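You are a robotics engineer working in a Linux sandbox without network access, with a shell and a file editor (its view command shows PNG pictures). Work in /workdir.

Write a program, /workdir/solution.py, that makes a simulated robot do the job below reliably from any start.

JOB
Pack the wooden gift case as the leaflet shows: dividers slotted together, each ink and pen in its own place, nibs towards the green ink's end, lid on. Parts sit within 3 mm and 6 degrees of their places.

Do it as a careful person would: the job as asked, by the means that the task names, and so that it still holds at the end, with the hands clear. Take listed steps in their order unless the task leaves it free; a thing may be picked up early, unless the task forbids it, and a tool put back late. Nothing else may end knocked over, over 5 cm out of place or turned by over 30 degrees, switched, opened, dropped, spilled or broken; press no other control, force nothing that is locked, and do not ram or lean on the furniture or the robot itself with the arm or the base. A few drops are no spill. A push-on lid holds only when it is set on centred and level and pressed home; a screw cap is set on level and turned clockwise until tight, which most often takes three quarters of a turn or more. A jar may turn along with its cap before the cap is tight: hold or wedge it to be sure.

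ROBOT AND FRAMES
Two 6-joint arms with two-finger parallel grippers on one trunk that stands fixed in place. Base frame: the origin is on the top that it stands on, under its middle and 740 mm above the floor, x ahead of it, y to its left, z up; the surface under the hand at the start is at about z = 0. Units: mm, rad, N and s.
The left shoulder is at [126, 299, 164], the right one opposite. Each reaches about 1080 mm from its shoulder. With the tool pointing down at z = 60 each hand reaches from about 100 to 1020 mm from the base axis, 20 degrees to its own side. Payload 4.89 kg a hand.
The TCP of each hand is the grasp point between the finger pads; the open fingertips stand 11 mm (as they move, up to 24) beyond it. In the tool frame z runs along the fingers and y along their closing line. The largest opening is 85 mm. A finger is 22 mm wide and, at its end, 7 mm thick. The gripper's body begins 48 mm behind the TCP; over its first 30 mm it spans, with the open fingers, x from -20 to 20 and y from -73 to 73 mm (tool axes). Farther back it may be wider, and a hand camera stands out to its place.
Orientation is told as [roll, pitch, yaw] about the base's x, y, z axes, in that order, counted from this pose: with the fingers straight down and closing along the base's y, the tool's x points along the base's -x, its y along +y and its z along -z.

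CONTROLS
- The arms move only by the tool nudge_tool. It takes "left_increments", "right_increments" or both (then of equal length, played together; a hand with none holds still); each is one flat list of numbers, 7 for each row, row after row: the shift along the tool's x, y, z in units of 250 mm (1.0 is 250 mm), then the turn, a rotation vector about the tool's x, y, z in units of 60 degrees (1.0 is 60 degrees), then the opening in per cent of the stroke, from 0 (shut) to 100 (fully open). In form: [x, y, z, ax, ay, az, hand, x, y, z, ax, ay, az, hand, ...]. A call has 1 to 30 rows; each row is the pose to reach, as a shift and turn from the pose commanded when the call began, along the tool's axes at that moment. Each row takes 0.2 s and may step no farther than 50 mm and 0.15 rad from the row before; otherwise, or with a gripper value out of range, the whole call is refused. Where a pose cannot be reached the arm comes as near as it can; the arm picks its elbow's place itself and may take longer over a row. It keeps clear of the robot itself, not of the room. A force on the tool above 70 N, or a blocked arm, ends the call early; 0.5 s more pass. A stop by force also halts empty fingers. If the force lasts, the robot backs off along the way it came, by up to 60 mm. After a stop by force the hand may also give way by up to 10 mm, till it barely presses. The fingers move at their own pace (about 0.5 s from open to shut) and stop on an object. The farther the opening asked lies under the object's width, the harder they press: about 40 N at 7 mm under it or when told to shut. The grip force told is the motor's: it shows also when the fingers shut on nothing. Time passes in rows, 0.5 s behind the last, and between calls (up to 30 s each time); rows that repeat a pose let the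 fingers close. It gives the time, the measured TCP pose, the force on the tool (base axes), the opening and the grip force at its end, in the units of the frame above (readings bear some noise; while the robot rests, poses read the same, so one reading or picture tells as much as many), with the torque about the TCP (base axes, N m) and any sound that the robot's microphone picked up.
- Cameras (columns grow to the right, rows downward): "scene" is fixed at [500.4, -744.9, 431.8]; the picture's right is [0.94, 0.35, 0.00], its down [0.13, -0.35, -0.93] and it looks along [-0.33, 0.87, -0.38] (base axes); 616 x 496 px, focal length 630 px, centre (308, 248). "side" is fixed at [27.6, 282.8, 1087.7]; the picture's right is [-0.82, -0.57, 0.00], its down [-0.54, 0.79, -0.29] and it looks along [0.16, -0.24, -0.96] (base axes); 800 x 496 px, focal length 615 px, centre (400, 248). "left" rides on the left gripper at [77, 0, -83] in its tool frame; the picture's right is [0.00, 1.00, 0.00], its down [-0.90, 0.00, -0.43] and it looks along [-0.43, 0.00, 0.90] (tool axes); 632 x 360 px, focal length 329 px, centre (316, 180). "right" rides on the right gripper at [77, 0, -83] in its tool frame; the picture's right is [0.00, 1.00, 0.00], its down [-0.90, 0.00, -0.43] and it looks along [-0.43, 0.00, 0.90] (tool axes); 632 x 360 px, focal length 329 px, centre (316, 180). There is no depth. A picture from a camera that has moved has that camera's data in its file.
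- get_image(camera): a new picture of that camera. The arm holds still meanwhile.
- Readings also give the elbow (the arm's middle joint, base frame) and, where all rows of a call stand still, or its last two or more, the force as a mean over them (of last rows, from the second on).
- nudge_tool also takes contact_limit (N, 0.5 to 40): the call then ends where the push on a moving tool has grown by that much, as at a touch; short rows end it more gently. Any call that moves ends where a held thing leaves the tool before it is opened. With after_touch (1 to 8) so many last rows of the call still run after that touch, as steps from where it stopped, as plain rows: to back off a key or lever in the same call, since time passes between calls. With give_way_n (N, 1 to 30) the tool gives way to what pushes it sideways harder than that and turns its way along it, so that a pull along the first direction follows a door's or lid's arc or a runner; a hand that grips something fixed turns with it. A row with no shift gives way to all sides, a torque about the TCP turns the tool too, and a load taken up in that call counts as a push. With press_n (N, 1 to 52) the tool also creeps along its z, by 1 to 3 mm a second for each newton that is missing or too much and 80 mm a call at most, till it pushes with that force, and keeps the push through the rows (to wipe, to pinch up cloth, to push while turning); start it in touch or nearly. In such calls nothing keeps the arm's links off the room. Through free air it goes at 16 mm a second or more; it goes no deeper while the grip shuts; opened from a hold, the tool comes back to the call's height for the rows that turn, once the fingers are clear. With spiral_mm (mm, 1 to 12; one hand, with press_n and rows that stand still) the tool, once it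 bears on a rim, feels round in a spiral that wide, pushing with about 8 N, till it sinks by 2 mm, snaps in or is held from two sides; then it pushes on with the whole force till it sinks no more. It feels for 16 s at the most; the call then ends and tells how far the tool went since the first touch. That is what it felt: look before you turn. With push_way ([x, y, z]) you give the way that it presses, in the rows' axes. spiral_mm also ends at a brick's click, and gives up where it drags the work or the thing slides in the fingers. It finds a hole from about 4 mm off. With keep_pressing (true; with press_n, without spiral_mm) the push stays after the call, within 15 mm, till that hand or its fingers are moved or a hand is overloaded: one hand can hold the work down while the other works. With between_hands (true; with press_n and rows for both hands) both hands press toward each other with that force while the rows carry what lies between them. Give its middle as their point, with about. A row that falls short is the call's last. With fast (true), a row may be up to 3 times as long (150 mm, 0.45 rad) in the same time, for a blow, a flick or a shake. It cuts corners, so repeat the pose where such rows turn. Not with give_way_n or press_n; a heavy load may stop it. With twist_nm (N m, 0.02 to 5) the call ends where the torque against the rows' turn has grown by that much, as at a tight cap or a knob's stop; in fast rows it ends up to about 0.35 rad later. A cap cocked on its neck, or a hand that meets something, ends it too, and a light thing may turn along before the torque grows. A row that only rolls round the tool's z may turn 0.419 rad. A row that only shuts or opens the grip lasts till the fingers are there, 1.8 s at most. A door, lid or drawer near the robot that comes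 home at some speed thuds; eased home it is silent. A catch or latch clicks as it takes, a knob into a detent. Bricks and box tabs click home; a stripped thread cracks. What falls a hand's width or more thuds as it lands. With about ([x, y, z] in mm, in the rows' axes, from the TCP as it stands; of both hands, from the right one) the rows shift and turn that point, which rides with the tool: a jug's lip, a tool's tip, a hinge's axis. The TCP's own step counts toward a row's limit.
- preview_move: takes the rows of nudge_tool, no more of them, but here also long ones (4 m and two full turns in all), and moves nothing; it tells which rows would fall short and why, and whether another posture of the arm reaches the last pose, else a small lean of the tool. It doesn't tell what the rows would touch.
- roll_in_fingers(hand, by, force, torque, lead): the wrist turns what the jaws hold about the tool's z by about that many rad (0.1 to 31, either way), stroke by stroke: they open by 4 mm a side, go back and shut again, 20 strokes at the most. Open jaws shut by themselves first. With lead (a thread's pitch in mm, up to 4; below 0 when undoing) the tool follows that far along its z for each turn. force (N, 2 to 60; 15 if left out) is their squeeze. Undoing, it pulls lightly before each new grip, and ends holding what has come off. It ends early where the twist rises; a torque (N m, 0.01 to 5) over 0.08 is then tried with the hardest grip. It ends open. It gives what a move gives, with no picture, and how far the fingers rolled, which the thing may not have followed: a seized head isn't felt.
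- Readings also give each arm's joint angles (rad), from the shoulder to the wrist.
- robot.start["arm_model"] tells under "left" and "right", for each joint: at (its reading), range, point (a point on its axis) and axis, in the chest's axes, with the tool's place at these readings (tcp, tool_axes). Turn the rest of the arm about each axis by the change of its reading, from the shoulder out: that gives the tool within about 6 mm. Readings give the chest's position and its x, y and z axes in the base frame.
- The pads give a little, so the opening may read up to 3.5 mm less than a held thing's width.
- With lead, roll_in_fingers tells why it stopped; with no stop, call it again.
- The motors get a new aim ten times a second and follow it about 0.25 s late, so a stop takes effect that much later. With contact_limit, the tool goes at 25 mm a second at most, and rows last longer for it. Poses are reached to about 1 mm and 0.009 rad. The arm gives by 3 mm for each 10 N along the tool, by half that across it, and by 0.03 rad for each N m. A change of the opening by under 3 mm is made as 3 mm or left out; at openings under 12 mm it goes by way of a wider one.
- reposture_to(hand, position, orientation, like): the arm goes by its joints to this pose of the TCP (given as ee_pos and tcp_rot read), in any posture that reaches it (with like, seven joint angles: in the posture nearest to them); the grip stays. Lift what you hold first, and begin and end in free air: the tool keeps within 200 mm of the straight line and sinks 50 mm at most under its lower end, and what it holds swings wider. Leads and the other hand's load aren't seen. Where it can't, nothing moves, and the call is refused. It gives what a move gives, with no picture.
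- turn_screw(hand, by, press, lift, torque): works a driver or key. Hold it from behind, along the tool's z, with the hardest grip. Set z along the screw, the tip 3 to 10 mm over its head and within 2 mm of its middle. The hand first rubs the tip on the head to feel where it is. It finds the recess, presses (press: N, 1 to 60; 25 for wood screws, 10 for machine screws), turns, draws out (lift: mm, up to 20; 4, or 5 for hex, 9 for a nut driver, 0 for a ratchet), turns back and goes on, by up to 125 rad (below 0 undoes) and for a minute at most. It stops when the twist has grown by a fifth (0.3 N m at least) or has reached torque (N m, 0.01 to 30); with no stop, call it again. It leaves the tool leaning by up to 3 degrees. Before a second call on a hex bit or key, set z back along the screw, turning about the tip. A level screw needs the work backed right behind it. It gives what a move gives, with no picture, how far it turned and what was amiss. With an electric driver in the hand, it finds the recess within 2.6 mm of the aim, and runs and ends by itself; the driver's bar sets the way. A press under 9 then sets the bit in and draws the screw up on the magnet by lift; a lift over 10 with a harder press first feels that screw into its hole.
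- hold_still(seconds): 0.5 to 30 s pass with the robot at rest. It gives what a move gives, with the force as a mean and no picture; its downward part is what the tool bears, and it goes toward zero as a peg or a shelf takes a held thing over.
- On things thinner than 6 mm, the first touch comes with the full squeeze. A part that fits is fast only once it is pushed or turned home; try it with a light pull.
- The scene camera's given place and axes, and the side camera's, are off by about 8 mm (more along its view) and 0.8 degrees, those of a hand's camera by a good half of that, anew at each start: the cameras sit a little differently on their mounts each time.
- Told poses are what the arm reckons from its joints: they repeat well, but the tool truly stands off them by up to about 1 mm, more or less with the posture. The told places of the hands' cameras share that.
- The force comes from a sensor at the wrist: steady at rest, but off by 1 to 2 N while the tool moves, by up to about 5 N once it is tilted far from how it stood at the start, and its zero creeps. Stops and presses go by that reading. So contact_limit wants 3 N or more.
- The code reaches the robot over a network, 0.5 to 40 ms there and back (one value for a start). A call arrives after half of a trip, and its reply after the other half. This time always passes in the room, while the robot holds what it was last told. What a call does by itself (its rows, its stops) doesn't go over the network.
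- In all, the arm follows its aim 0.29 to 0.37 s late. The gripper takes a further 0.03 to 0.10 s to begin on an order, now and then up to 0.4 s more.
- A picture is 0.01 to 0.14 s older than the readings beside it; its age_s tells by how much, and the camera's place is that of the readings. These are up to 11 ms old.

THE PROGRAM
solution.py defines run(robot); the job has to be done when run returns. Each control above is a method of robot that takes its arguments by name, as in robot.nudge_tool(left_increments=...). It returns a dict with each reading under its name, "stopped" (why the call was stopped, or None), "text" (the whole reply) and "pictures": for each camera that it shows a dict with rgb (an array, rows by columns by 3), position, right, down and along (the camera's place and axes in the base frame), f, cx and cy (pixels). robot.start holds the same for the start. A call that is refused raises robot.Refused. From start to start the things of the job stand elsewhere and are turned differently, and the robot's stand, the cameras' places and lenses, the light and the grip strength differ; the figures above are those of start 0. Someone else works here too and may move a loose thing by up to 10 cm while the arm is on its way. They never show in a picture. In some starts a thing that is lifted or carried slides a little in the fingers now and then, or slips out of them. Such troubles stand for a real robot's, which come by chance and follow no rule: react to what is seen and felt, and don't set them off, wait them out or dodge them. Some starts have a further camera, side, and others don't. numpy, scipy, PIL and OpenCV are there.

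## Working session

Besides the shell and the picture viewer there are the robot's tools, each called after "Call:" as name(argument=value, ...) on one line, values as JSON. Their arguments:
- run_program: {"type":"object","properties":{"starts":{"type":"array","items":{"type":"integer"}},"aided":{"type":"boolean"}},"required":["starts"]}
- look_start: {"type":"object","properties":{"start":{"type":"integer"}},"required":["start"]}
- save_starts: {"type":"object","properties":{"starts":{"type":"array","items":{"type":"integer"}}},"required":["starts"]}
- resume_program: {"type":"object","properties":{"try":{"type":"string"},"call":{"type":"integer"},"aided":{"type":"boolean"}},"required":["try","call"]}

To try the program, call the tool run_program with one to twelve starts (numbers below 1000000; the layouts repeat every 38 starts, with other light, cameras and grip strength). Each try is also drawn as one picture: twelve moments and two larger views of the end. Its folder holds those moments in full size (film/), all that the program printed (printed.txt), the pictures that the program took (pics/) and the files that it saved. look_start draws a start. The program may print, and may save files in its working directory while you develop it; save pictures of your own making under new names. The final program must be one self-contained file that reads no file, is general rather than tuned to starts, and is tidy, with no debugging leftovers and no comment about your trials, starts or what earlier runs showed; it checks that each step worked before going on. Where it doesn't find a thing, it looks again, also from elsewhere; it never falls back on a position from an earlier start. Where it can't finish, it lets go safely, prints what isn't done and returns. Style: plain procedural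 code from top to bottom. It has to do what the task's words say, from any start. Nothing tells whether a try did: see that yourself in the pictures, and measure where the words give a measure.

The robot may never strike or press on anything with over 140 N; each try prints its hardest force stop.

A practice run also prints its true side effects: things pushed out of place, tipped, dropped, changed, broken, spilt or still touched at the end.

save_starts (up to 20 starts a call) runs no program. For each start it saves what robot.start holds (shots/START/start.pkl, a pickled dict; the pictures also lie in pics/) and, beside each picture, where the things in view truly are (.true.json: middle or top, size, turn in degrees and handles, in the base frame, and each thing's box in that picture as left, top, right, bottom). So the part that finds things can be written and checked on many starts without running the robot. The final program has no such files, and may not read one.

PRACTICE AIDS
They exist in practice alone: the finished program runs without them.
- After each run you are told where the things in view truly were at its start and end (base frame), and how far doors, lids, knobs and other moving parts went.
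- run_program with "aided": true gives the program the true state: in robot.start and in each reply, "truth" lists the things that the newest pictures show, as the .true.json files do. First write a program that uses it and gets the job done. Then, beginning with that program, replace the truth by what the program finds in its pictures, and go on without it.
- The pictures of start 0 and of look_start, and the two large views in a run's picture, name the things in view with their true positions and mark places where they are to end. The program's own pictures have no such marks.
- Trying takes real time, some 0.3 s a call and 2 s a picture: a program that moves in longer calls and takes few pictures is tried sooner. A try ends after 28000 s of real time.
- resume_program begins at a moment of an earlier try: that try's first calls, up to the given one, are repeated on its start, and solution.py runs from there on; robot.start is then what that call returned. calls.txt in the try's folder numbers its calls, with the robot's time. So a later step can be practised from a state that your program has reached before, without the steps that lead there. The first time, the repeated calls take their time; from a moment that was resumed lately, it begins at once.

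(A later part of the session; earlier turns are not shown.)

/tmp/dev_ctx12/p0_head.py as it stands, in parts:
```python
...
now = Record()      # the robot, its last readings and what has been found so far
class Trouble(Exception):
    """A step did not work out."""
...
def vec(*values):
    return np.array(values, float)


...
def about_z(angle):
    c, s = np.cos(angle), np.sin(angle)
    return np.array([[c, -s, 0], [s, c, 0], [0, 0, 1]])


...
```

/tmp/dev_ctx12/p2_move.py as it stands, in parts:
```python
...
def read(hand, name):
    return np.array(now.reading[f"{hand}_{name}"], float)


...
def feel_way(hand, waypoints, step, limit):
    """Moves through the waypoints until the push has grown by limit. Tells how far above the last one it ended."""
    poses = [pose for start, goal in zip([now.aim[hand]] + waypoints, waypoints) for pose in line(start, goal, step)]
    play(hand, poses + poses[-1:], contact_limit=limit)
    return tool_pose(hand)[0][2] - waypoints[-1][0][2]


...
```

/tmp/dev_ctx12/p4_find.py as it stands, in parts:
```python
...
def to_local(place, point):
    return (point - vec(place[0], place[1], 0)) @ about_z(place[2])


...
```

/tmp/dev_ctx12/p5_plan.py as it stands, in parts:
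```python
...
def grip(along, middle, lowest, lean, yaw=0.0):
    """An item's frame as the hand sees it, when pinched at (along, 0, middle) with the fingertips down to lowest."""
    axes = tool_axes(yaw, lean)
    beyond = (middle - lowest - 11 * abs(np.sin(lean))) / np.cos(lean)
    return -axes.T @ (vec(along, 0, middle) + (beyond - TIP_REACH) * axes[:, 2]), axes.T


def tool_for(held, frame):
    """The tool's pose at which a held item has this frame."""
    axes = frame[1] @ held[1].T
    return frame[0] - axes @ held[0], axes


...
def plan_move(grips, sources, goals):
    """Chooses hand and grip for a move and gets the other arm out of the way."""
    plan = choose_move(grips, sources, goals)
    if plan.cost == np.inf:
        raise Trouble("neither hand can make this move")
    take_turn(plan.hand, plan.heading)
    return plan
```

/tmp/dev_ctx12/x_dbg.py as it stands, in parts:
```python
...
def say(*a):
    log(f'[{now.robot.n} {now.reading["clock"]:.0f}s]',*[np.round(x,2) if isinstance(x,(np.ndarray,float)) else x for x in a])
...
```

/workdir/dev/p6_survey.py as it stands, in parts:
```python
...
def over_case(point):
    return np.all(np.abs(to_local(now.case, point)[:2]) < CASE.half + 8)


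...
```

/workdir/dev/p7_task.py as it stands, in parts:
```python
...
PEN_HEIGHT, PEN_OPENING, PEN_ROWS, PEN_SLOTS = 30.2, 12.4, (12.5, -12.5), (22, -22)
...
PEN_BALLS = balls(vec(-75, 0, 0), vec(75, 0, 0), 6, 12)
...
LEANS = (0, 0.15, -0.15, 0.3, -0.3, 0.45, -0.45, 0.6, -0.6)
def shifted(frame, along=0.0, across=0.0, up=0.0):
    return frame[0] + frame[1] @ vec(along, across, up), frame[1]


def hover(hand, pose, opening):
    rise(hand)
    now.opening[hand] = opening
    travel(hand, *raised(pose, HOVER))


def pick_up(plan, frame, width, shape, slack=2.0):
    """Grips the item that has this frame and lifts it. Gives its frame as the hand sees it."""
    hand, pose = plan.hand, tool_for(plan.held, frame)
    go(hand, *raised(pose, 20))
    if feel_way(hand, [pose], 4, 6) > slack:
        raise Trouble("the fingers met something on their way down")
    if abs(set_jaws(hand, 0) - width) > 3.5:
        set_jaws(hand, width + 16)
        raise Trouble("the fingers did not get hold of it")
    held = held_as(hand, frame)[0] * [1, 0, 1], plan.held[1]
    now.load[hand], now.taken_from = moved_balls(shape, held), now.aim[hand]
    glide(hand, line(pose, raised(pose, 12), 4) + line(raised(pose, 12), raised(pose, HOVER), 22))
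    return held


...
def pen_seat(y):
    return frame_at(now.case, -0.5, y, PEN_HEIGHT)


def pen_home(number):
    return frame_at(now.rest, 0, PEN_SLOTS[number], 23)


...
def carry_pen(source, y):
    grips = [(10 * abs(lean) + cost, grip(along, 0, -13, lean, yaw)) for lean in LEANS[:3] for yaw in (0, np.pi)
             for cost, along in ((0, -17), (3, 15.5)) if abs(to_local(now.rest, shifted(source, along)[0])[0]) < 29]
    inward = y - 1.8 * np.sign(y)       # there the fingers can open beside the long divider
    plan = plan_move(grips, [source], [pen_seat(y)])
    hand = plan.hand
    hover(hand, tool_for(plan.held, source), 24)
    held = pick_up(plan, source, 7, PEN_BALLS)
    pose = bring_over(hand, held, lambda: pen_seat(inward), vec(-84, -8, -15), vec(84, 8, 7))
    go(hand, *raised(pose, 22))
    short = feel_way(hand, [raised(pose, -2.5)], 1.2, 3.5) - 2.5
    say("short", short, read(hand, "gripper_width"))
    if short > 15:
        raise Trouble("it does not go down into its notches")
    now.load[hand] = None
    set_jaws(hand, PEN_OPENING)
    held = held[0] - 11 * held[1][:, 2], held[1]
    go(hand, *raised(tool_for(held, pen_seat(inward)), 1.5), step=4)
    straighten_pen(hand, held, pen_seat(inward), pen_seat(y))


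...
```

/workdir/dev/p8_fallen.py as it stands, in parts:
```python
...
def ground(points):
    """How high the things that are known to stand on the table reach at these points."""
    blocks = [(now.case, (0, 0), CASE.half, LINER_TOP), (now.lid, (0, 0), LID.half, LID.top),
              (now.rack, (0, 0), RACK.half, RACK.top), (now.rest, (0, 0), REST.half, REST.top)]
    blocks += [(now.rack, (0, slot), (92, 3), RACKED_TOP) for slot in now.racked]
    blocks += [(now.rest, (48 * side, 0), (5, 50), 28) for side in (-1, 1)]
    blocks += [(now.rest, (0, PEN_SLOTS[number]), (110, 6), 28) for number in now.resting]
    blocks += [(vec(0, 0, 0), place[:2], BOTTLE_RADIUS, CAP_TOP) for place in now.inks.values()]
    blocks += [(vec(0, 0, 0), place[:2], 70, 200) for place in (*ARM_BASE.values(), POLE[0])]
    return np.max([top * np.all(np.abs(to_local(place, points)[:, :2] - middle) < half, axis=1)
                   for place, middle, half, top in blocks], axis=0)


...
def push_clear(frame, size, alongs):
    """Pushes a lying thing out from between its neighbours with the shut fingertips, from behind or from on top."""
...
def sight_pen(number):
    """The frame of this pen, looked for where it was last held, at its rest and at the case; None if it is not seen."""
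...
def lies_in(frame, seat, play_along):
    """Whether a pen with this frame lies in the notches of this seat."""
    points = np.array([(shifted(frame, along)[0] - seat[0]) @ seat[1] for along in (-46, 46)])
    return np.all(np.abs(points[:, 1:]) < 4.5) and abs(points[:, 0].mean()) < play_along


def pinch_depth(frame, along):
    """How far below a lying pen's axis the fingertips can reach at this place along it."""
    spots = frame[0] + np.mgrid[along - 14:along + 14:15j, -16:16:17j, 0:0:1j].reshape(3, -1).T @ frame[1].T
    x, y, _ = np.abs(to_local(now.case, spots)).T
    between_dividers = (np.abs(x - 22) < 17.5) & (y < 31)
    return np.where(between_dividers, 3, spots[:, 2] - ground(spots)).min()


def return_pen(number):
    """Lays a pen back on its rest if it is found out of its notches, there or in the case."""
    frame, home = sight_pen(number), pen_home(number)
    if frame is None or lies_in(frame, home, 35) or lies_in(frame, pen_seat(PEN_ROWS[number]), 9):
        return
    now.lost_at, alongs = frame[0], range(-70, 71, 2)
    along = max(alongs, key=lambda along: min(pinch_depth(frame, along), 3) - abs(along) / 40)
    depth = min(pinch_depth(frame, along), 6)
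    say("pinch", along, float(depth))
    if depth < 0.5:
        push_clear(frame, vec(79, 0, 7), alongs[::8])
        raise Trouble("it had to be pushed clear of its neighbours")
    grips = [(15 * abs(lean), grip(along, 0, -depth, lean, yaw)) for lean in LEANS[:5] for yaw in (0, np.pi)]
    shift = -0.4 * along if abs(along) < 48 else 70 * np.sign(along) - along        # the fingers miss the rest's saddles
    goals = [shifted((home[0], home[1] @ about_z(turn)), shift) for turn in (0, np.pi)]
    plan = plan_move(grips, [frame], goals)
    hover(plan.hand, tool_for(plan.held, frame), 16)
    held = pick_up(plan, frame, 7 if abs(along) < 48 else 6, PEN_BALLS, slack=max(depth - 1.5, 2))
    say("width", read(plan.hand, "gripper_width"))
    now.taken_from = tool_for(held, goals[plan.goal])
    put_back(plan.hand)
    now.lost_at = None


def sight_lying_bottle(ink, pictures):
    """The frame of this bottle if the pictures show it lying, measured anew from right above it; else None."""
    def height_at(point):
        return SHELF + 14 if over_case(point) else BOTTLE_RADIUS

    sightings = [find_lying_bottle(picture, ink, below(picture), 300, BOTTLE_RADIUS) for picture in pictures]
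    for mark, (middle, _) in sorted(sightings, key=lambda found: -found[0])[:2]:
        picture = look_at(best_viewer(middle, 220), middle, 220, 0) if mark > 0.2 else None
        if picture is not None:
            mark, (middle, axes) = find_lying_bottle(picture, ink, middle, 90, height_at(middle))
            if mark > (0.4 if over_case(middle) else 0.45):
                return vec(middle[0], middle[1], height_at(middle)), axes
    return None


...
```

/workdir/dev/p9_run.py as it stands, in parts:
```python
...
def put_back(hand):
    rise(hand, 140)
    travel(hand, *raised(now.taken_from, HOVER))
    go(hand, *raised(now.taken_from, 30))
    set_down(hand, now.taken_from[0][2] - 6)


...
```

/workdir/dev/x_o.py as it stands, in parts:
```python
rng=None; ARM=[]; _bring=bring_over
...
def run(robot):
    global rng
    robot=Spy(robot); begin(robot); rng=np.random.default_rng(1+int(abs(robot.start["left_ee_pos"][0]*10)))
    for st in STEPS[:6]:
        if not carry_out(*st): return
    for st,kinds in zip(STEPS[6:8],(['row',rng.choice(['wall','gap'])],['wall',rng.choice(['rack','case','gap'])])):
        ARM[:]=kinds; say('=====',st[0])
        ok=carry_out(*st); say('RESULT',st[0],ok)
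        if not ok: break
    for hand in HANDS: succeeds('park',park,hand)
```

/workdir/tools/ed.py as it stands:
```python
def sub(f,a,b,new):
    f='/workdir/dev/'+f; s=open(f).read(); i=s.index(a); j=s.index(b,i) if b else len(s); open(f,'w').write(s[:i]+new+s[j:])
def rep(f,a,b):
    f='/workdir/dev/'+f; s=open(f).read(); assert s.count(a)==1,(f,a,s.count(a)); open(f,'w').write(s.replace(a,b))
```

Call:
resume_program(try="073_start178", call=326, aided=true)

```text
start 178: the program ran to its end; ended at 516 s after 5 calls; force stops 0; side effects: none; picture: runs/074_start178/film.png
truly, at the start (base frame, mm): wooden gift case middle [231.0, 125.0, 18.0], turned -172.0 degrees; long divider middle [365.0, 350.0, 19.0], turned -90.0 degrees; long divider middle [405.0, 350.0, 19.0], turned -90.0 degrees; notched divider middle [245.0, 350.0, 19.0], turned -90.0 degrees; notched divider middle [285.0, 350.0, 19.0], turned -90.0 degrees; notched divider middle [325.0, 350.0, 19.0], turned -90.0 degrees; small red ink bottle middle [267.0, -90.0, 26.0], turned 33.0 degrees; small orange ink bottle middle [391.0, 4.0, 26.0], turned -78.0 degrees; small yellow ink bottle middle [419.0, 139.0, 26.0], turned 137.0 degrees; small green ink bottle middle [300.0, -229.0, 26.0], turned -82.0 degrees; small teal ink bottle middle [92.0, -248.0, 26.0], turned -7.0 degrees; small blue ink bottle middle [156.0, -174.0, 26.0], turned 99.0 degrees; small purple ink bottle middle [198.0, -258.0, 26.0], turned 143.0 degrees; small pink ink bottle middle [192.0, -99.0, 26.0], turned -170.0 degrees; blue gift pen middle [468.0, 403.0, 23.0], turned -21.0 degrees; red gift pen middle [512.0, 390.0, 23.0], turned -90.0 degrees
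truly, at the end (base frame, mm): wooden gift case middle [230.0, 124.0, 18.0], turned -171.0 degrees; long divider middle [235.0, 92.0, 20.0], turned -171.0 degrees; long divider middle [225.0, 155.0, 20.0], turned -171.0 degrees; notched divider middle [187.0, 117.0, 20.0], turned -81.0 degrees; notched divider middle [274.0, 130.0, 20.0], turned 99.0 degrees; notched divider middle [231.0, 124.0, 20.0], turned 99.0 degrees; small red ink bottle middle [267.0, -90.0, 26.0], turned 33.0 degrees; small orange ink bottle middle [391.0, 4.0, 26.0], turned -78.0 degrees; small yellow ink bottle middle [419.0, 139.0, 26.0], turned 137.0 degrees; small green ink bottle middle [300.0, -229.0, 26.0], turned -82.0 degrees; small teal ink bottle middle [92.0, -248.0, 26.0], turned -7.0 degrees; small blue ink bottle middle [156.0, -174.0, 26.0], turned 99.0 degrees; small purple ink bottle middle [198.0, -258.0, 26.0], turned 143.0 degrees; small pink ink bottle middle [192.0, -99.0, 26.0], turned -170.0 degrees; blue gift pen middle [468.0, 403.0, 23.0], turned -21.0 degrees; red gift pen middle [512.0, 390.0, 23.0], turned -90.0 degrees
pen: the fingers met something on their way down
left lean [-1.52  0.    0.  ] tip corners in the rest frame [[17.3, 40.8, 26.4], [19.2, 2.9, 26.5], [39.3, 41.9, 26.5], [41.2, 4.0, 26.6]] force [0.2 0.1 1.7]
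```

```bash
cd /workdir && for s in 173 185 183; do echo == $s; sed -n '/=====/,$p' runs/073_start$s/log.txt | grep -vE "STEP|DROPPED|\] pens? |\] case|\] short" | awk '{ if ($0 ~ /stray/ && $0 !~ /\[\[/) next; print }' | cut -c1-150 | head -$([ $s = 173 ] && echo 10 || echo 52); done
```

```text
== 173
[247 351s] ===== blue pen
[269 392s] DROP row [292.79 144.98  57.45]
[294 425s] stray 0.45 [294.08 160.22  28.13] [0.09 1.   0.  ] [[-1.2, -0.0, 1.9]]
[294 425s] pinch -18 3.0
[298 436s] TROUBLE blue pen the fingers met something on their way down
[323 469s] stray 0.47 [293.67 159.05  28.89] [0.08 1.   0.01] [[-0.0, -0.3, 1.1]]
[323 469s] pinch -16 3.0
[327 481s] TROUBLE blue pen the fingers met something on their way down
[352 514s] stray 0.44 [294.01 158.5   28.86] [0.09 1.   0.01] [[0.5, 0.1, 1.1]]
[352 514s] pinch -16 3.0
== 185
[234 342s] ===== blue pen
[254 381s] DROP row [212.31 120.91  56.73]
PREVIEW 256 left hand would fall short: row 24 (row 24: the arm would meet the robot's body; short by 25.0 mm and 2.286 rad; another posture of the ar
[279 410s] stray 0.43 [199.06 122.54  31.78] [-1.    0.04  0.03] [[2.0, 1.6, -1.8]]
[279 410s] pinch -16 3.0
[286 431s] width 5.7
[312 482s] DROP wall [235.52  94.48  59.2 ]
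[336 511s] stray 0.49 [221.64  96.58  31.54] [-1.    0.04 -0.07] [[2.5, 1.7, 1.6]]
[336 511s] pinch 2 3.0
[343 532s] width 6.5
[384 603s] RESULT blue pen True
[384 603s] ===== red pen
[403 640s] DROP wall [206.37 125.41  58.73]
[427 669s] stray 0.48 [229.07 125.24  33.2 ] [-1.    0.04 -0.02] [[9.1, 0.6, -0.0]]
[427 669s] pinch 0 -2.11
[427 669s] TROUBLE red pen it lies where the fingers have no room
[451 707s] stray 0.51 [223.77 125.69  32.7 ] [-1.    0.04 -0.04] [[3.7, 0.8, 0.5]]
[451 707s] pinch -70 0.14
[451 707s] TROUBLE red pen it lies where the fingers have no room
[475 745s] stray 0.51 [220.19 125.55  32.08] [-1.    0.04 -0.06] [[0.1, 0.6, 0.9]]
[475 745s] pinch -70 0.25
[475 745s] TROUBLE red pen it lies where the fingers have no room
[499 784s] stray 0.52 [230.8  125.43  33.2 ] [-1.    0.04 -0.01] [[10.8, 0.9, -0.1]]
[499 784s] pinch 0 -1.99
[499 784s] TROUBLE red pen it lies where the fingers have no room
[523 822s] stray 0.49 [220.89 125.89  33.29] [-1.    0.05 -0.05] [[0.9, 0.9, -0.2]]
[523 822s] pinch -70 1.13
[529 837s] width 3.0
[554 884s] DROP rack [259.23 232.65  35.02]
[571 906s] stray 0.54 [246.91 225.52   2.13] [-1.    0.04  0.02] [[2.9, 0.6, 1.8]]
[571 906s] pinch -40 3.8
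  #577 l p[287.  223.4  30.3] F[-0.9  0.6  1.2] M[-0.11 -0.15  0.01] w16.3 g0.1 stopped in row 6 (left hand): the force on the tool passed its limit a
[577 923s] TROUBLE red pen the fingers met something on their way down
[594 944s] stray 0.55 [246.37 225.46   3.63] [-1.    0.04  0.05] [[2.4, 0.5, 0.3]]
[594 944s] pinch -46 3.8
[600 961s] TROUBLE red pen the fingers met something on their way down
[617 983s] stray 0.55 [246.55 225.56   2.5 ] [-1.    0.03  0.02] [[2.6, 0.6, 1.4]]
[617 983s] pinch -50 3.8
[623 1000s] TROUBLE red pen the fingers met something on their way down
[640 1021s] stray 0.56 [245.23 225.12   2.75] [-1.    0.03  0.02] [[1.3, 0.2, 1.2]]
[640 1021s] pinch -36 3.8
  #646 l p[280.3 223.9  31. ] F[-1.8  1.2  0.6] M[-0.15 -0.21  0.  ] w16.0 g0.1 stopped in row 7 (left hand): the force on the tool passed its limit a
[646 1038s] TROUBLE red pen the fingers met something on their way down
[646 1038s] RESULT red pen False
== 183
[226 313s] ===== blue pen
[244 341s] DROP row [319.58  25.45  57.54]
PREVIEW 251 left hand would fall short: row 24 (row 24: the arm would meet the robot's body; short by 18.0 mm and 4.102 rad; another posture of the ar
[273 385s] stray 0.48 [304.32  28.07  32.62] [-0.98  0.21  0.01] [[-1.7, -0.3, -2.6]]
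[273 385s] pinch -16 3.0
[280 406s] width 5.4
[308 471s] DROP wall [295.18   3.75  58.8 ]
[335 511s] stray 0.49 [281.48   6.18  32.71] [-0.98  0.19  0.04] [[-1.5, -0.1, 0.3]]
[335 511s] pinch 70 -0.16
[335 511s] TROUBLE blue pen it lies where the fingers have no room
[359 550s] stray 0.51 [283.41   5.8   35.01] [-0.98  0.2   0.1 ] [[0.2, -0.1, -2.0]]
[359 550s] pinch 46 3.11
  #366 l p[240.5  14.2  73.5] F[-0.2 -0.3  0.1] M[ 0.08 -0.03 -0.03] w0.0 g15.3 stopped in row 5 (left hand): the held thing left the tool; the comman
[367 571s] TROUBLE blue pen it slipped out of the fingers
[397 618s] stray 0.5 [283.31   5.18  33.34] [-0.98  0.2   0.07] [[1.2, 0.4, -0.4]]
[397 618s] pinch 70 2.42
  #403 l p[216.5  18.4  63.5] F[-0.4 -0.1  5. ] M[-0.07 -0.08 -0.01] w0.0 g10.3 stopped in row 1 (left hand): the force on the tool passed its limit a
[404 639s] TROUBLE blue pen the fingers did not get hold of it
[432 683s] stray 0.5 [282.39   9.38  32.2 ] [-0.98  0.18  0.04] [[-2.6, -0.1, -0.1]]
[432 683s] pinch 6 3.0
[439 704s] width 6.8
[480 776s] RESULT blue pen True
[480 776s] ===== red pen
[497 802s] DROP wall [337.2   19.51  59.4 ]
[525 846s] stray 0.49 [321.22  26.73  32.21] [-0.97  0.23 -0.06] [[0.2, -0.2, 0.8]]
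[525 846s] pinch 0 3.0
[532 867s] width 6.5
[559 925s] DROP gap [431.7  278.39  34.5 ]
[577 948s] stray 0.37 [429.54 293.5    4.53] [-0.02  1.    0.06] [[0.5, -0.5, -0.6]]
[577 948s] pinch 0 -8.2
[577 948s] push 32 False
[582 963s] behind -4.5 [ 0.1 -0.1  1.4]
  SLID #586 red gift pen [-1.  -0.5 76.1] tilt 88 z 106 w 0.0
[586 970s] TROUBLE red pen it had to be pushed clear of its neighbours
  SLID #587 red gift pen [ 0.1 -0.1 18.2] tilt 88 z 125 w 0.0
  SLID #589 red gift pen [-8.3 58.9 12. ] tilt 88 z 139 w 0.0
[604 992s] stray 0.36 [430.17 297.77   6.41] [-0.02  1.   -0.03] [[-2.7, -0.8, -2.5]]
[604 992s] pinch 0 -8.2
[604 992s] push 28 True
[609 1005s] behind 6.0 [0.2 0.3 1.7]
[611 1008s] TROUBLE red pen it had to be pushed clear of its neighbours
[629 1032s] stray 0.37 [429.99 299.96   6.21] [-0.03  1.   -0.02] [[-5.0, -0.9, -2.3]]
[629 1032s] pinch 0 -8.2
[629 1032s] push 24 True
[634 1045s] behind 5.8 [-0.2  0.6  1.7]
[636 1048s] TROUBLE red pen it had to be pushed clear of its neighbours
[654 1072s] stray 0.34 [429.13 304.62   3.69] [-0.01  1.    0.03] [[-9.6, -1.8, 0.6]]
[654 1072s] pinch 70 3.8
[661 1088s] width 4.4
  SLID #682 red gift pen [37.8  2.  77.2] tilt 103 z 112 w 0.0
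  #682 l p[513.1 264.3 111.9] F[-0.8  0.7  0.7] M[-0.1  -0.11 -0.04] w0.0 g16.1 stopped in row 10 (left hand): the held thing left the tool; the comma
[683 1121s] TROUBLE red pen it slipped out of the fingers
```

```bash
cd /workdir && for s in 179 166 171; do echo == $s; sed -n '/=====/,$p' runs/073_start$s/log.txt | grep -vE "STEP|DROPPED|\] pens? |\] case|\] short" | awk '{ if ($0 ~ /stray/ && $0 !~ /\[\[/) next; print }' | cut -c1-130 | head -$([ $s = 179 ] && echo 22 || echo 36); done
```

```text
== 179
[227 310s] ===== blue pen
[245 337s] DROP row [302.98 -96.12  57.33]
[271 366s] stray 0.34 [315.64 -89.41  30.7 ] [0.98 0.18 0.01] [[-0.7, -0.5, -0.7]]
[271 366s] pinch -20 3.0
[277 382s] width 5.6
[302 425s] DROP gap [432.56 209.87  34.58]
[320 449s] stray 0.36 [433.89 228.66   5.77] [ 0.01  1.   -0.  ] [[-2.7, 0.9, -1.8]]
[320 449s] pinch 0 -8.2
[320 449s] push 44 False
[325 462s] behind 9.6 [-0.3 -0.1  1.7]
[329 468s] TROUBLE blue pen it had to be pushed clear of its neighbours
[346 489s] stray 0.37 [433.95 230.89   6.23] [0.   1.   0.02] [[-4.9, 0.9, -2.1]]
[346 489s] pinch 0 -8.2
[346 489s] push 44 False
[351 501s] behind 9.5 [-0.2 -0.2  1.7]
[355 510s] TROUBLE blue pen it had to be pushed clear of its neighbours
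[372 532s] stray 0.34 [433.9  228.65   6.16] [0.   1.   0.02] [[-2.7, 0.9, -2.1]]
[372 532s] pinch 0 -8.2
[372 532s] push 44 False
[377 544s] behind 9.8 [ 0.  -0.7  1.5]
[381 551s] TROUBLE blue pen it had to be pushed clear of its neighbours
[398 572s] stray 0.35 [434.14 231.81   5.63] [0.01 1.   0.02] [[-5.8, 1.1, -1.5]]
== 166
[236 339s] ===== blue pen
[258 380s] DROP row [361.76 161.92  57.15]
[283 412s] stray 0.37 [354.27 176.4   31.65] [-0.36  0.93  0.06] [[-0.1, -1.8, -0.6]]
[283 412s] pinch 16 3.0
[289 428s] width 8.8
[313 466s] DROP wall [346.55 126.89  59.03]
[338 499s] stray 0.42 [344.14 133.03  32.43] [-0.35  0.93 -0.07] [[10.4, -0.5, 1.3]]
[338 499s] pinch 8 3.0
[344 515s] width 6.1
[384 578s] RESULT blue pen True
[384 578s] ===== red pen
[405 621s] DROP wall [368.15 133.64  58.97]
[430 654s] stray 0.44 [362.75 148.03  34.33] [-0.34  0.94 -0.04] [[0.9, -0.6, -1.3]]
[430 654s] pinch 0 3.0
[436 670s] width 6.4
[460 710s] DROP case [259.28 136.79  54.83]
[478 737s] stray 0.44 [252.62 152.21   6.7 ] [-0.34  0.94  0.02] [[-0.7, -1.2, -2.7]]
[478 737s] pinch 0 -28.64
[478 737s] push 60 True
[483 751s] behind -0.78 [0.6 0.2 1.3]
[487 760s] TROUBLE red pen it had to be pushed clear of its neighbours
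[508 790s] stray 0.48 [233.36 205.51   3.74] [-0.35  0.94  0.02] [[3.4, -0.9, 0.2]]
[508 790s] pinch 54 3.8
[513 801s] TROUBLE red pen the fingers met something on their way down
[530 823s] stray 0.35 [233.21 207.66   6.68] [-0.34  0.94  0.01] [[1.3, -0.3, -2.7]]
[530 823s] pinch 52 6.0
[535 835s] TROUBLE red pen the fingers met something on their way down
[552 856s] stray 0.36 [232.63 209.94   6.23] [-0.35  0.94  0.  ] [[-1.0, -0.0, -2.2]]
[552 856s] pinch 50 3.8
[557 867s] TROUBLE red pen the fingers met something on their way down
[574 889s] stray 0.35 [235.32 204.02   3.2 ] [-0.36  0.93  0.07] [[5.5, 0.4, 0.4]]
[574 889s] pinch 56 3.8
[579 900s] TROUBLE red pen the fingers met something on their way down
[596 922s] stray 0.34 [231.93 209.76   7.2 ] [-0.35  0.94  0.02] [[-1.2, -0.7, -3.2]]
[596 922s] pinch 50 6.0
[601 933s] TROUBLE red pen the fingers met something on their way down
== 171
[234 336s] ===== blue pen
  SLID #254 blue gift pen [-2.  -0.2 -0.2] tilt 89 z 57 w 5.3
[255 375s] DROP row [352.04  95.66  57.13]
[279 401s] stray 0.33 [363.29  90.11  29.2 ] [ 1.   -0.    0.05] [[5.8, -2.1, 1.5]]
[279 401s] pinch 38 -3.9
[279 401s] TROUBLE blue pen it lies where the fingers have no room
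[302 433s] stray 0.31 [365.94  90.18  31.54] [ 1.   -0.01  0.1 ] [[3.0, -2.1, -0.8]]
[302 433s] pinch 70 2.04
[308 447s] TROUBLE blue pen the fingers did not get hold of it
[332 474s] stray 0.33 [358.41  91.34  29.7 ] [-1.    0.05 -0.04] [[-10.7, 0.8, 0.9]]
[332 474s] pinch 12 3.0
[338 489s] width 5.3
[364 540s] DROP wall [373.94 114.8   59.2 ]
[388 566s] stray 0.35 [388.42 114.86  33.44] [-0.99  0.03 -0.14] [[-2.7, 0.8, 0.2]]
[388 566s] pinch 0 3.0
[394 582s] width 6.4
[435 652s] RESULT blue pen True
[435 652s] ===== red pen
[454 689s] DROP wall [330.66  97.88  58.9 ]
[478 716s] stray 0.4 [342.39  98.13  32.44] [-1.    0.02  0.05] [[-6.6, 2.0, 0.9]]
[478 716s] pinch 0 3.0
[484 731s] width 6.0
[510 780s] DROP gap [431.74 338.98  49.77]
[527 799s] stray 0.32 [430.09 361.74   4.94] [0.05 1.   0.04] [[-7.7, -1.3, -0.7]]
[527 799s] pinch 2 -8.2
[527 799s] push 64 False
[532 812s] behind 0.8 [-0.2 -0.4  0.1]
  SLID #534 red gift pen [ 6.8  1.1 -0.4] tilt 88 z 35 w 0.0
  SLID #536 red gift pen [ 0.4 -1.2 76.5] tilt 88 z 112 w 0.0
[536 818s] TROUBLE red pen it had to be pushed clear of its neighbours
  SLID #537 red gift pen [ 0.1  0.3 13.4] tilt 88 z 125 w 0.0
  SLID #539 red gift pen [33.1 57.  29.5] tilt 88 z 139 w 0.0
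[553 836s] stray 0.29 [431.21 362.2    9.7 ] [ 0.03  1.   -0.06] [[-7.9, -0.0, -6.1]]
[553 836s] pinch -70 0.81
[560 851s] TROUBLE red pen the fingers did not get hold of it
[577 870s] stray 0.3 [430.68 379.61   5.65] [0.05 1.   0.03] [[-25.6, -1.5, -0.9]]
```

```bash
cd /workdir && python3 - <<'EOF'
import sys; sys.path.insert(0,'tools')
from ed import *
sub('p8_fallen.py','def pinch_depth(frame, along):','def sight_lying_bottle','''def pinch_depth(frame, along):
    """How far below a lying pen's axis the fingertips can reach at this place along it. The fingers widen upward."""
    spots = np.mgrid[along - 14:along + 14:15j, -32:32:33j, 0:0:1j].reshape(3, -1).T
    spots[:, 2] = 2 * (np.abs(spots[:, 1]) - 13).clip(0, None)
    spots = frame[0] + spots @ frame[1].T
    x, y, _ = np.abs(to_local(now.case, spots)).T
    between_dividers = (np.abs(x - 22) < 17.5) & (y < 31)
    return np.where(between_dividers, 3, spots[:, 2] - ground(spots)).min()


def return_pen(number):
    """Lays a pen back on its rest if it is found out of its notches, there or in the case."""
    frame, home = sight_pen(number), pen_home(number)
    if frame is None or lies_in(frame, home, 35) or lies_in(frame, pen_seat(PEN_ROWS[number]), 9):
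        return
    now.lost_at = frame[0]
    depths = {along: pinch_depth(frame, along) for along in range(-64, 65, 2) if not 40 < abs(along) < 56}
    along = max(depths, key=lambda along: min(depths[along], 3) + 3 * (depths[along] > 0.8) - abs(along) / 25)
    say("pinch", along, float(depths[along]))
    if depths[along] <= 0.8 and not over_case(frame[0]):
        push_clear(frame, vec(79, 0, 7), range(-60, 61, 20))
        raise Trouble("it had to be pushed clear of its neighbours")
    depth = np.clip(depths[along], 2, 6)
    grips = [(15 * abs(lean), grip(along, 0, -depth, lean, yaw)) for lean in LEANS[:5] for yaw in (0, np.pi)]
    shift = -0.37 * along if abs(along) < 48 else 70 * np.sign(along) - along       # the fingers miss the rest's saddles
    goals = [shifted((home[0], home[1] @ about_z(turn)), shift) for turn in (0, np.pi)]
    plan = plan_move(grips, [frame], goals)
    hover(plan.hand, tool_for(plan.held, frame), 13)
    held = pick_up(plan, frame, 7 if abs(along) < 48 else 6, PEN_BALLS, slack=max(depth - 1.5, 2), step=1.5)
    say("width", read(plan.hand, "gripper_width"))
    now.taken_from = tool_for(held, goals[plan.goal])
    put_back(plan.hand)
    now.lost_at = None


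''')
rep('p7_task.py','def pick_up(plan, frame, width, shape, slack=2.0):','def pick_up(plan, frame, width, shape, slack=2.0, step=4):')
rep('p7_task.py','if feel_way(hand, [pose], 4, 6) > slack:','if feel_way(hand, [pose], step, 6) > slack:')
rep('p7_task.py','shifted(source, along)[0])[0]) < 29]','shifted(source, along)[0])[0]) < 25]')
rep('p8_fallen.py','(now.rest, (48 * side, 0), (5, 50), 28)','(now.rest, (48.5 * side, 0), (7, 50), 26)')
s=open('dev/x_o.py').read()
s=s.replace("(['row',rng.choice(['wall','gap'])],['wall',rng.choice(['rack','case','gap'])])","(['row','wall'],['wall',rng.choice(['rack','case'])])")
open('dev/x_o.py','w').write(s)
EOF
./build.sh x_o
```

```text
(no output)
```

Call:
run_program(starts=[166,171,173,178,183,185], aided=true)

```text
start 166: the program ran to its end; ended at 973 s after 630 calls; force stops 0; side effects: none; picture: runs/075_start166/film.png
truly, at the start (base frame, mm): wooden gift case middle [351.0, 171.0, 18.0], turned -69.0 degrees; long divider middle [365.0, 400.0, 19.0], turned -90.0 degrees; long divider middle [405.0, 400.0, 19.0], turned -90.0 degrees; notched divider middle [245.0, 400.0, 19.0], turned -90.0 degrees; notched divider middle [285.0, 400.0, 19.0], turned -90.0 degrees; notched divider middle [325.0, 400.0, 19.0], turned -90.0 degrees; small red ink bottle middle [305.0, -122.0, 26.0], turned -47.0 degrees; small orange ink bottle middle [385.0, -33.0, 26.0], turned 4.0 degrees; small yellow ink bottle middle [179.0, -9.0, 26.0], turned -77.0 degrees; small green ink bottle middle [256.0, -42.0, 26.0], turned -93.0 degrees; small teal ink bottle middle [298.0, -264.0, 26.0], turned 128.0 degrees; small blue ink bottle middle [80.0, -145.0, 26.0], turned 119.0 degrees; small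 purple ink bottle middle [281.0, -338.0, 26.0], turned 61.0 degrees; small pink ink bottle middle [194.0, 218.0, 26.0], turned -37.0 degrees; blue gift pen middle [468.0, 440.0, 23.0], turned -90.0 degrees; red gift pen middle [512.0, 440.0, 23.0], turned -90.0 degrees
truly, at the end (base frame, mm): wooden gift case middle [342.0, 164.0, 18.0], turned -72.0 degrees; long divider middle [372.0, 174.0, 20.0], turned 108.0 degrees; long divider middle [312.0, 154.0, 20.0], turned 108.0 degrees; notched divider middle [356.0, 122.0, 20.0], turned -162.0 degrees; notched divider middle [328.0, 206.0, 20.0], turned 18.0 degrees; notched divider middle [342.0, 163.0, 20.0], turned -162.0 degrees; small red ink bottle middle [305.0, -122.0, 26.0], turned -47.0 degrees; small orange ink bottle middle [385.0, -33.0, 26.0], turned 4.0 degrees; small yellow ink bottle middle [179.0, -9.0, 26.0], turned -77.0 degrees; small green ink bottle middle [256.0, -42.0, 26.0], turned -93.0 degrees; small teal ink bottle middle [298.0, -264.0, 26.0], turned 128.0 degrees; small blue ink bottle middle [80.0, -145.0, 26.0], turned 119.0 degrees; small purple ink bottle middle [281.0, -338.0, 26.0], turned 61.0 degrees; small pink ink bottle middle [194.0, 218.0, 26.0], turned -37.0 degrees; blue gift pen middle [330.0, 159.0, 30.0], turned 19.0 degrees; red gift pen middle [354.0, 168.0, 30.0], turned 111.0 degrees
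blue pen: it slipped out of the fingers
blue pen: DROPPED on purpose
blue pen: DROPPED on purpose
red pen: DROPPED on purpose
red pen: DROPPED on purpose
red pen: it had to be pushed clear of its neighbours
red pen: it had to be pushed clear of its neighbours

start 171: the program ran to its end; ended at 1063 s after 702 calls; force stops 0; side effects: none; picture: runs/075_start171/film.png
truly, at the start (base frame, mm): wooden gift case middle [373.0, 97.0, 18.0], turned -1.0 degrees; long divider middle [365.0, 350.0, 19.0], turned -90.0 degrees; long divider middle [405.0, 350.0, 19.0], turned -90.0 degrees; notched divider middle [245.0, 350.0, 19.0], turned -90.0 degrees; notched divider middle [285.0, 350.0, 19.0], turned -90.0 degrees; notched divider middle [325.0, 350.0, 19.0], turned -90.0 degrees; small red ink bottle middle [178.0, 148.0, 26.0], turned 71.0 degrees; small orange ink bottle middle [80.0, -230.0, 26.0], turned 129.0 degrees; small yellow ink bottle middle [107.0, 48.0, 26.0], turned 166.0 degrees; small green ink bottle middle [369.0, -98.0, 26.0], turned 101.0 degrees; small teal ink bottle middle [295.0, -159.0, 26.0], turned -163.0 degrees; small blue ink bottle middle [228.0, -346.0, 26.0], turned -116.0 degrees; small purple ink bottle middle [442.0, -84.0, 26.0], turned -50.0 degrees; small pink ink bottle middle [251.0, -28.0, 26.0], turned 162.0 degrees; blue gift pen middle [468.0, 390.0, 23.0], turned -90.0 degrees; red gift pen middle [512.0, 390.0, 23.0], turned -90.0 degrees
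truly, at the end (base frame, mm): wooden gift case middle [367.0, 107.0, 18.0], turned -1.0 degrees; long divider middle [366.0, 76.0, 20.0], turned 179.0 degrees; long divider middle [368.0, 140.0, 20.0], turned 179.0 degrees; notched divider middle [323.0, 109.0, 20.0], turned -91.0 degrees; notched divider middle [411.0, 107.0, 20.0], turned 89.0 degrees; notched divider middle [367.0, 108.0, 20.0], turned 89.0 degrees; small red ink bottle middle [178.0, 148.0, 26.0], turned 71.0 degrees; small orange ink bottle middle [80.0, -230.0, 26.0], turned 129.0 degrees; small yellow ink bottle middle [107.0, 48.0, 26.0], turned 166.0 degrees; small green ink bottle middle [369.0, -98.0, 26.0], turned 101.0 degrees; small teal ink bottle middle [295.0, -159.0, 26.0], turned -163.0 degrees; small blue ink bottle middle [228.0, -346.0, 26.0], turned -116.0 degrees; small purple ink bottle middle [442.0, -84.0, 26.0], turned -50.0 degrees; small pink ink bottle middle [251.0, -28.0, 26.0], turned 162.0 degrees; blue gift pen middle [367.0, 120.0, 30.0], turned -91.0 degrees; red gift pen middle [365.0, 95.0, 30.0], turned -92.0 degrees
blue pen: DROPPED on purpose
blue pen: it slipped out of the fingers
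blue pen: the fingers met something on their way down
blue pen: it slipped out of the fingers
blue pen: the left arm was stopped on its way (stopped in row 3 (left hand): the held thing left the tool; the commanded pose is now the measured one)
blue pen: DROPPED on purpose
red pen: DROPPED on purpose
red pen: DROPPED on purpose
red pen: the fingers met something on their way down
red pen: the left arm was stopped on its way (stopped in row 3 (left hand): the held thing left the tool; the commanded pose is now the measured one)

start 173: the program ran to its end; ended at 946 s after 595 calls; force stops 0; side effects: none; picture: runs/075_start173/film.png
truly, at the start (base frame, mm): wooden gift case middle [283.0, 152.0, 18.0], turned 85.0 degrees; long divider middle [365.0, 400.0, 19.0], turned -90.0 degrees; long divider middle [405.0, 400.0, 19.0], turned -90.0 degrees; notched divider middle [245.0, 400.0, 19.0], turned -90.0 degrees; notched divider middle [285.0, 400.0, 19.0], turned -90.0 degrees; notched divider middle [325.0, 400.0, 19.0], turned -90.0 degrees; small red ink bottle middle [392.0, -311.0, 26.0], turned -3.0 degrees; small orange ink bottle middle [98.0, -90.0, 26.0], turned -151.0 degrees; small yellow ink bottle middle [462.0, 146.0, 26.0], turned -155.0 degrees; small green ink bottle middle [183.0, 9.0, 26.0], turned -173.0 degrees; small teal ink bottle middle [441.0, 54.0, 26.0], turned 56.0 degrees; small blue ink bottle middle [215.0, -178.0, 26.0], turned 22.0 degrees; small purple ink bottle middle [246.0, -284.0, 26.0], turned 45.0 degrees; small pink ink bottle middle [210.0, -103.0, 26.0], turned -65.0 degrees; blue gift pen middle [468.0, 440.0, 23.0], turned -90.0 degrees; red gift pen middle [512.0, 412.0, 24.0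], turned -95.0 degrees
truly, at the end (base frame, mm): wooden gift case middle [274.0, 164.0, 18.0], turned 85.0 degrees; long divider middle [306.0, 161.0, 20.0], turned 85.0 degrees; long divider middle [242.0, 167.0, 20.0], turned 85.0 degrees; notched divider middle [270.0, 120.0, 20.0], turned 175.0 degrees; notched divider middle [278.0, 208.0, 20.0], turned -5.0 degrees; notched divider middle [274.0, 164.0, 20.0], turned 175.0 degrees; small red ink bottle middle [392.0, -311.0, 26.0], turned -3.0 degrees; small orange ink bottle middle [98.0, -90.0, 26.0], turned -151.0 degrees; small yellow ink bottle middle [462.0, 146.0, 26.0], turned -155.0 degrees; small green ink bottle middle [183.0, 9.0, 26.0], turned -173.0 degrees; small teal ink bottle middle [441.0, 54.0, 26.0], turned 56.0 degrees; small blue ink bottle middle [215.0, -178.0, 26.0], turned 22.0 degrees; small purple ink bottle middle [246.0, -284.0, 26.0], turned 45.0 degrees; small pink ink bottle middle [210.0, -103.0, 26.0], turned -65.0 degrees; blue gift pen middle [263.0, 182.0, 33.0], turned 85.0 degrees; red gift pen middle [512.0, 412.0, 24.0], turned -95.0 degrees
notched divider 2: it slipped out of the fingers
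notched divider 3: it slipped out of the fingers
blue pen: DROPPED on purpose
blue pen: the fingers met something on their way down
blue pen: the fingers met something on their way down
blue pen: the fingers met something on their way down
blue pen: the fingers met something on their way down
blue pen: the fingers met something on their way down
blue pen: the fingers met something on their way down
blue pen: the fingers met something on their way down
blue pen: the fingers met something on their way down
blue pen: DROPPED on purpose

start 178: the program ran to its end; ended at 1027 s after 687 calls; force stops 0; side effects: none; picture: runs/075_start178/film.png
truly, at the start (base frame, mm): wooden gift case middle [231.0, 125.0, 18.0], turned -172.0 degrees; long divider middle [365.0, 350.0, 19.0], turned -90.0 degrees; long divider middle [405.0, 350.0, 19.0], turned -90.0 degrees; notched divider middle [245.0, 350.0, 19.0], turned -90.0 degrees; notched divider middle [285.0, 350.0, 19.0], turned -90.0 degrees; notched divider middle [325.0, 350.0, 19.0], turned -90.0 degrees; small red ink bottle middle [267.0, -90.0, 26.0], turned 33.0 degrees; small orange ink bottle middle [391.0, 4.0, 26.0], turned -78.0 degrees; small yellow ink bottle middle [419.0, 139.0, 26.0], turned 137.0 degrees; small green ink bottle middle [300.0, -229.0, 26.0], turned -82.0 degrees; small teal ink bottle middle [92.0, -248.0, 26.0], turned -7.0 degrees; small blue ink bottle middle [156.0, -174.0, 26.0], turned 99.0 degrees; small purple ink bottle middle [198.0, -258.0, 26.0], turned 143.0 degrees; small pink ink bottle middle [192.0, -99.0, 26.0], turned -170.0 degrees; blue gift pen middle [468.0, 403.0, 23.0], turned -21.0 degrees; red gift pen middle [512.0,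 390.0, 23.0], turned -90.0 degrees
truly, at the end (base frame, mm): wooden gift case middle [229.0, 142.0, 18.0], turned -171.0 degrees; long divider middle [234.0, 110.0, 20.0], turned -171.0 degrees; long divider middle [224.0, 173.0, 20.0], turned -171.0 degrees; notched divider middle [186.0, 135.0, 20.0], turned -81.0 degrees; notched divider middle [273.0, 149.0, 20.0], turned 99.0 degrees; notched divider middle [229.0, 141.0, 20.0], turned 99.0 degrees; small red ink bottle middle [267.0, -90.0, 26.0], turned 33.0 degrees; small orange ink bottle middle [391.0, 4.0, 26.0], turned -78.0 degrees; small yellow ink bottle middle [419.0, 139.0, 26.0], turned 137.0 degrees; small green ink bottle middle [300.0, -229.0, 26.0], turned -82.0 degrees; small teal ink bottle middle [92.0, -248.0, 26.0], turned -7.0 degrees; small blue ink bottle middle [156.0, -174.0, 26.0], turned 99.0 degrees; small purple ink bottle middle [198.0, -258.0, 26.0], turned 143.0 degrees; small pink ink bottle middle [192.0, -99.0, 26.0], turned -170.0 degrees; blue gift pen middle [226.0, 154.0, 30.0], turned 99.0 degrees; red gift pen middle [230.0, 129.0, 30.0], turned 13.0 degrees
notched divider 2: it slipped out of the fingers
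blue pen: DROPPED on purpose
blue pen: the fingers met something on their way down
blue pen: DROPPED on purpose
red pen: DROPPED on purpose
red pen: DROPPED on purpose
red pen: it had to be pushed clear of its neighbours
red pen: it slipped out of the fingers

start 183: the program ran to its end; ended at 1205 s after 729 calls; force stops 0; side effects: none; picture: runs/075_start183/film.png
truly, at the start (base frame, mm): wooden gift case middle [305.0, 12.0, 18.0], turned -12.0 degrees; long divider middle [365.0, 250.0, 19.0], turned -90.0 degrees; long divider middle [405.0, 250.0, 19.0], turned -90.0 degrees; notched divider middle [245.0, 250.0, 19.0], turned -90.0 degrees; notched divider middle [285.0, 250.0, 19.0], turned -90.0 degrees; notched divider middle [325.0, 250.0, 19.0], turned -90.0 degrees; small red ink bottle middle [360.0, -128.0, 26.0], turned 78.0 degrees; small orange ink bottle middle [260.0, -210.0, 26.0], turned -33.0 degrees; small yellow ink bottle middle [432.0, -446.0, 26.0], turned 133.0 degrees; small green ink bottle middle [297.0, -303.0, 26.0], turned -77.0 degrees; small teal ink bottle middle [429.0, -147.0, 26.0], turned 142.0 degrees; small blue ink bottle middle [287.0, -136.0, 26.0], turned -166.0 degrees; small purple ink bottle middle [209.0, -364.0, 26.0], turned 48.0 degrees; small pink ink bottle middle [160.0, -243.0, 26.0], turned 36.0 degrees; blue gift pen middle [468.0, 290.0, 23.0], turned -90.0 degrees; red gift pen middle [512.0, 290.0, 23.0], turned -90.0 degrees
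truly, at the end (base frame, mm): wooden gift case middle [299.0, 19.0, 18.0], turned -12.0 degrees; long divider middle [305.0, 51.0, 20.0], turned -12.0 degrees; long divider middle [292.0, -12.0, 20.0], turned -12.0 degrees; notched divider middle [341.0, 10.0, 20.0], turned -102.0 degrees; notched divider middle [255.0, 28.0, 20.0], turned -102.0 degrees; notched divider middle [299.0, 19.0, 20.0], turned -102.0 degrees; small red ink bottle middle [360.0, -128.0, 26.0], turned 78.0 degrees; small orange ink bottle middle [260.0, -210.0, 26.0], turned -33.0 degrees; small yellow ink bottle middle [432.0, -446.0, 26.0], turned 133.0 degrees; small green ink bottle middle [297.0, -303.0, 26.0], turned -77.0 degrees; small teal ink bottle middle [429.0, -147.0, 26.0], turned 142.0 degrees; small blue ink bottle middle [287.0, -136.0, 26.0], turned -166.0 degrees; small purple ink bottle middle [209.0, -364.0, 26.0], turned 48.0 degrees; small pink ink bottle middle [160.0, -243.0, 26.0], turned 36.0 degrees; blue gift pen middle [297.0, 7.0, 30.0], turned 166.0 degrees; red gift pen middle [364.0, 130.0, 4.0], turned 179.0 degrees
blue pen: DROPPED on purpose
blue pen: the fingers met something on their way down
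blue pen: the fingers met something on their way down
blue pen: DROPPED on purpose
red pen: DROPPED on purpose
red pen: DROPPED on purpose
red pen: it had to be pushed clear of its neighbours
red pen: it had to be pushed clear of its neighbours
red pen: it had to be pushed clear of its neighbours
red pen: it had to be pushed clear of its neighbours
red pen: it had to be pushed clear of its neighbours
red pen: it had to be pushed clear of its neighbours
red pen: it had to be pushed clear of its neighbours
red pen: it had to be pushed clear of its neighbours

start 185: the program ran to its end; ended at 1127 s after 680 calls; force stops 0; side effects: none; picture: runs/075_start185/film.png
truly, at the start (base frame, mm): wooden gift case middle [197.0, 107.0, 18.0], turned -3.0 degrees; long divider middle [315.0, 350.0, 19.0], turned -90.0 degrees; long divider middle [355.0, 350.0, 19.0], turned -90.0 degrees; notched divider middle [195.0, 350.0, 19.0], turned -90.0 degrees; notched divider middle [235.0, 350.0, 19.0], turned -90.0 degrees; notched divider middle [275.0, 350.0, 19.0], turned -90.0 degrees; small red ink bottle middle [113.0, -201.0, 26.0], turned -84.0 degrees; small orange ink bottle middle [190.0, -131.0, 26.0], turned 78.0 degrees; small yellow ink bottle middle [263.0, -69.0, 26.0], turned 144.0 degrees; small green ink bottle middle [251.0, -262.0, 26.0], turned -60.0 degrees; small teal ink bottle middle [193.0, -384.0, 26.0], turned -35.0 degrees; small blue ink bottle middle [405.0, 0.0, 26.0], turned 120.0 degrees; small purple ink bottle middle [329.0, -25.0, 26.0], turned 180.0 degrees; small pink ink bottle middle [401.0, -77.0, 26.0], turned -130.0 degrees; blue gift pen middle [418.0, 390.0, 23.0], turned -90.0 degrees; red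 gift pen middle [461.0, 408.0, 23.0], turned -98.0 degrees
truly, at the end (base frame, mm): wooden gift case middle [194.0, 111.0, 18.0], turned -2.0 degrees; long divider middle [196.0, 144.0, 20.0], turned 178.0 degrees; long divider middle [193.0, 80.0, 20.0], turned 178.0 degrees; notched divider middle [238.0, 110.0, 20.0], turned -92.0 degrees; notched divider middle [150.0, 114.0, 20.0], turned -92.0 degrees; notched divider middle [194.0, 112.0, 20.0], turned -92.0 degrees; small red ink bottle middle [113.0, -201.0, 26.0], turned -84.0 degrees; small orange ink bottle middle [190.0, -131.0, 26.0], turned 78.0 degrees; small yellow ink bottle middle [263.0, -69.0, 26.0], turned 144.0 degrees; small green ink bottle middle [251.0, -262.0, 26.0], turned -60.0 degrees; small teal ink bottle middle [193.0, -384.0, 26.0], turned -35.0 degrees; small blue ink bottle middle [405.0, 0.0, 26.0], turned 120.0 degrees; small purple ink bottle middle [329.0, -25.0, 26.0], turned 180.0 degrees; small pink ink bottle middle [401.0, -77.0, 26.0], turned -130.0 degrees; blue gift pen middle [195.0, 100.0, 30.0], turned 170.0 degrees; red gift pen middle [244.0, 231.0, 4.0], turned 179.0 degrees
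blue pen: DROPPED on purpose
blue pen: DROPPED on purpose
red pen: DROPPED on purpose
red pen: DROPPED on purpose
red pen: it had to be pushed clear of its neighbours
red pen: it had to be pushed clear of its neighbours
red pen: it had to be pushed clear of its neighbours
red pen: it had to be pushed clear of its neighbours
red pen: it had to be pushed clear of its neighbours
red pen: it had to be pushed clear of its neighbours
red pen: it had to be pushed clear of its neighbours
red pen: it had to be pushed clear of its neighbours
```

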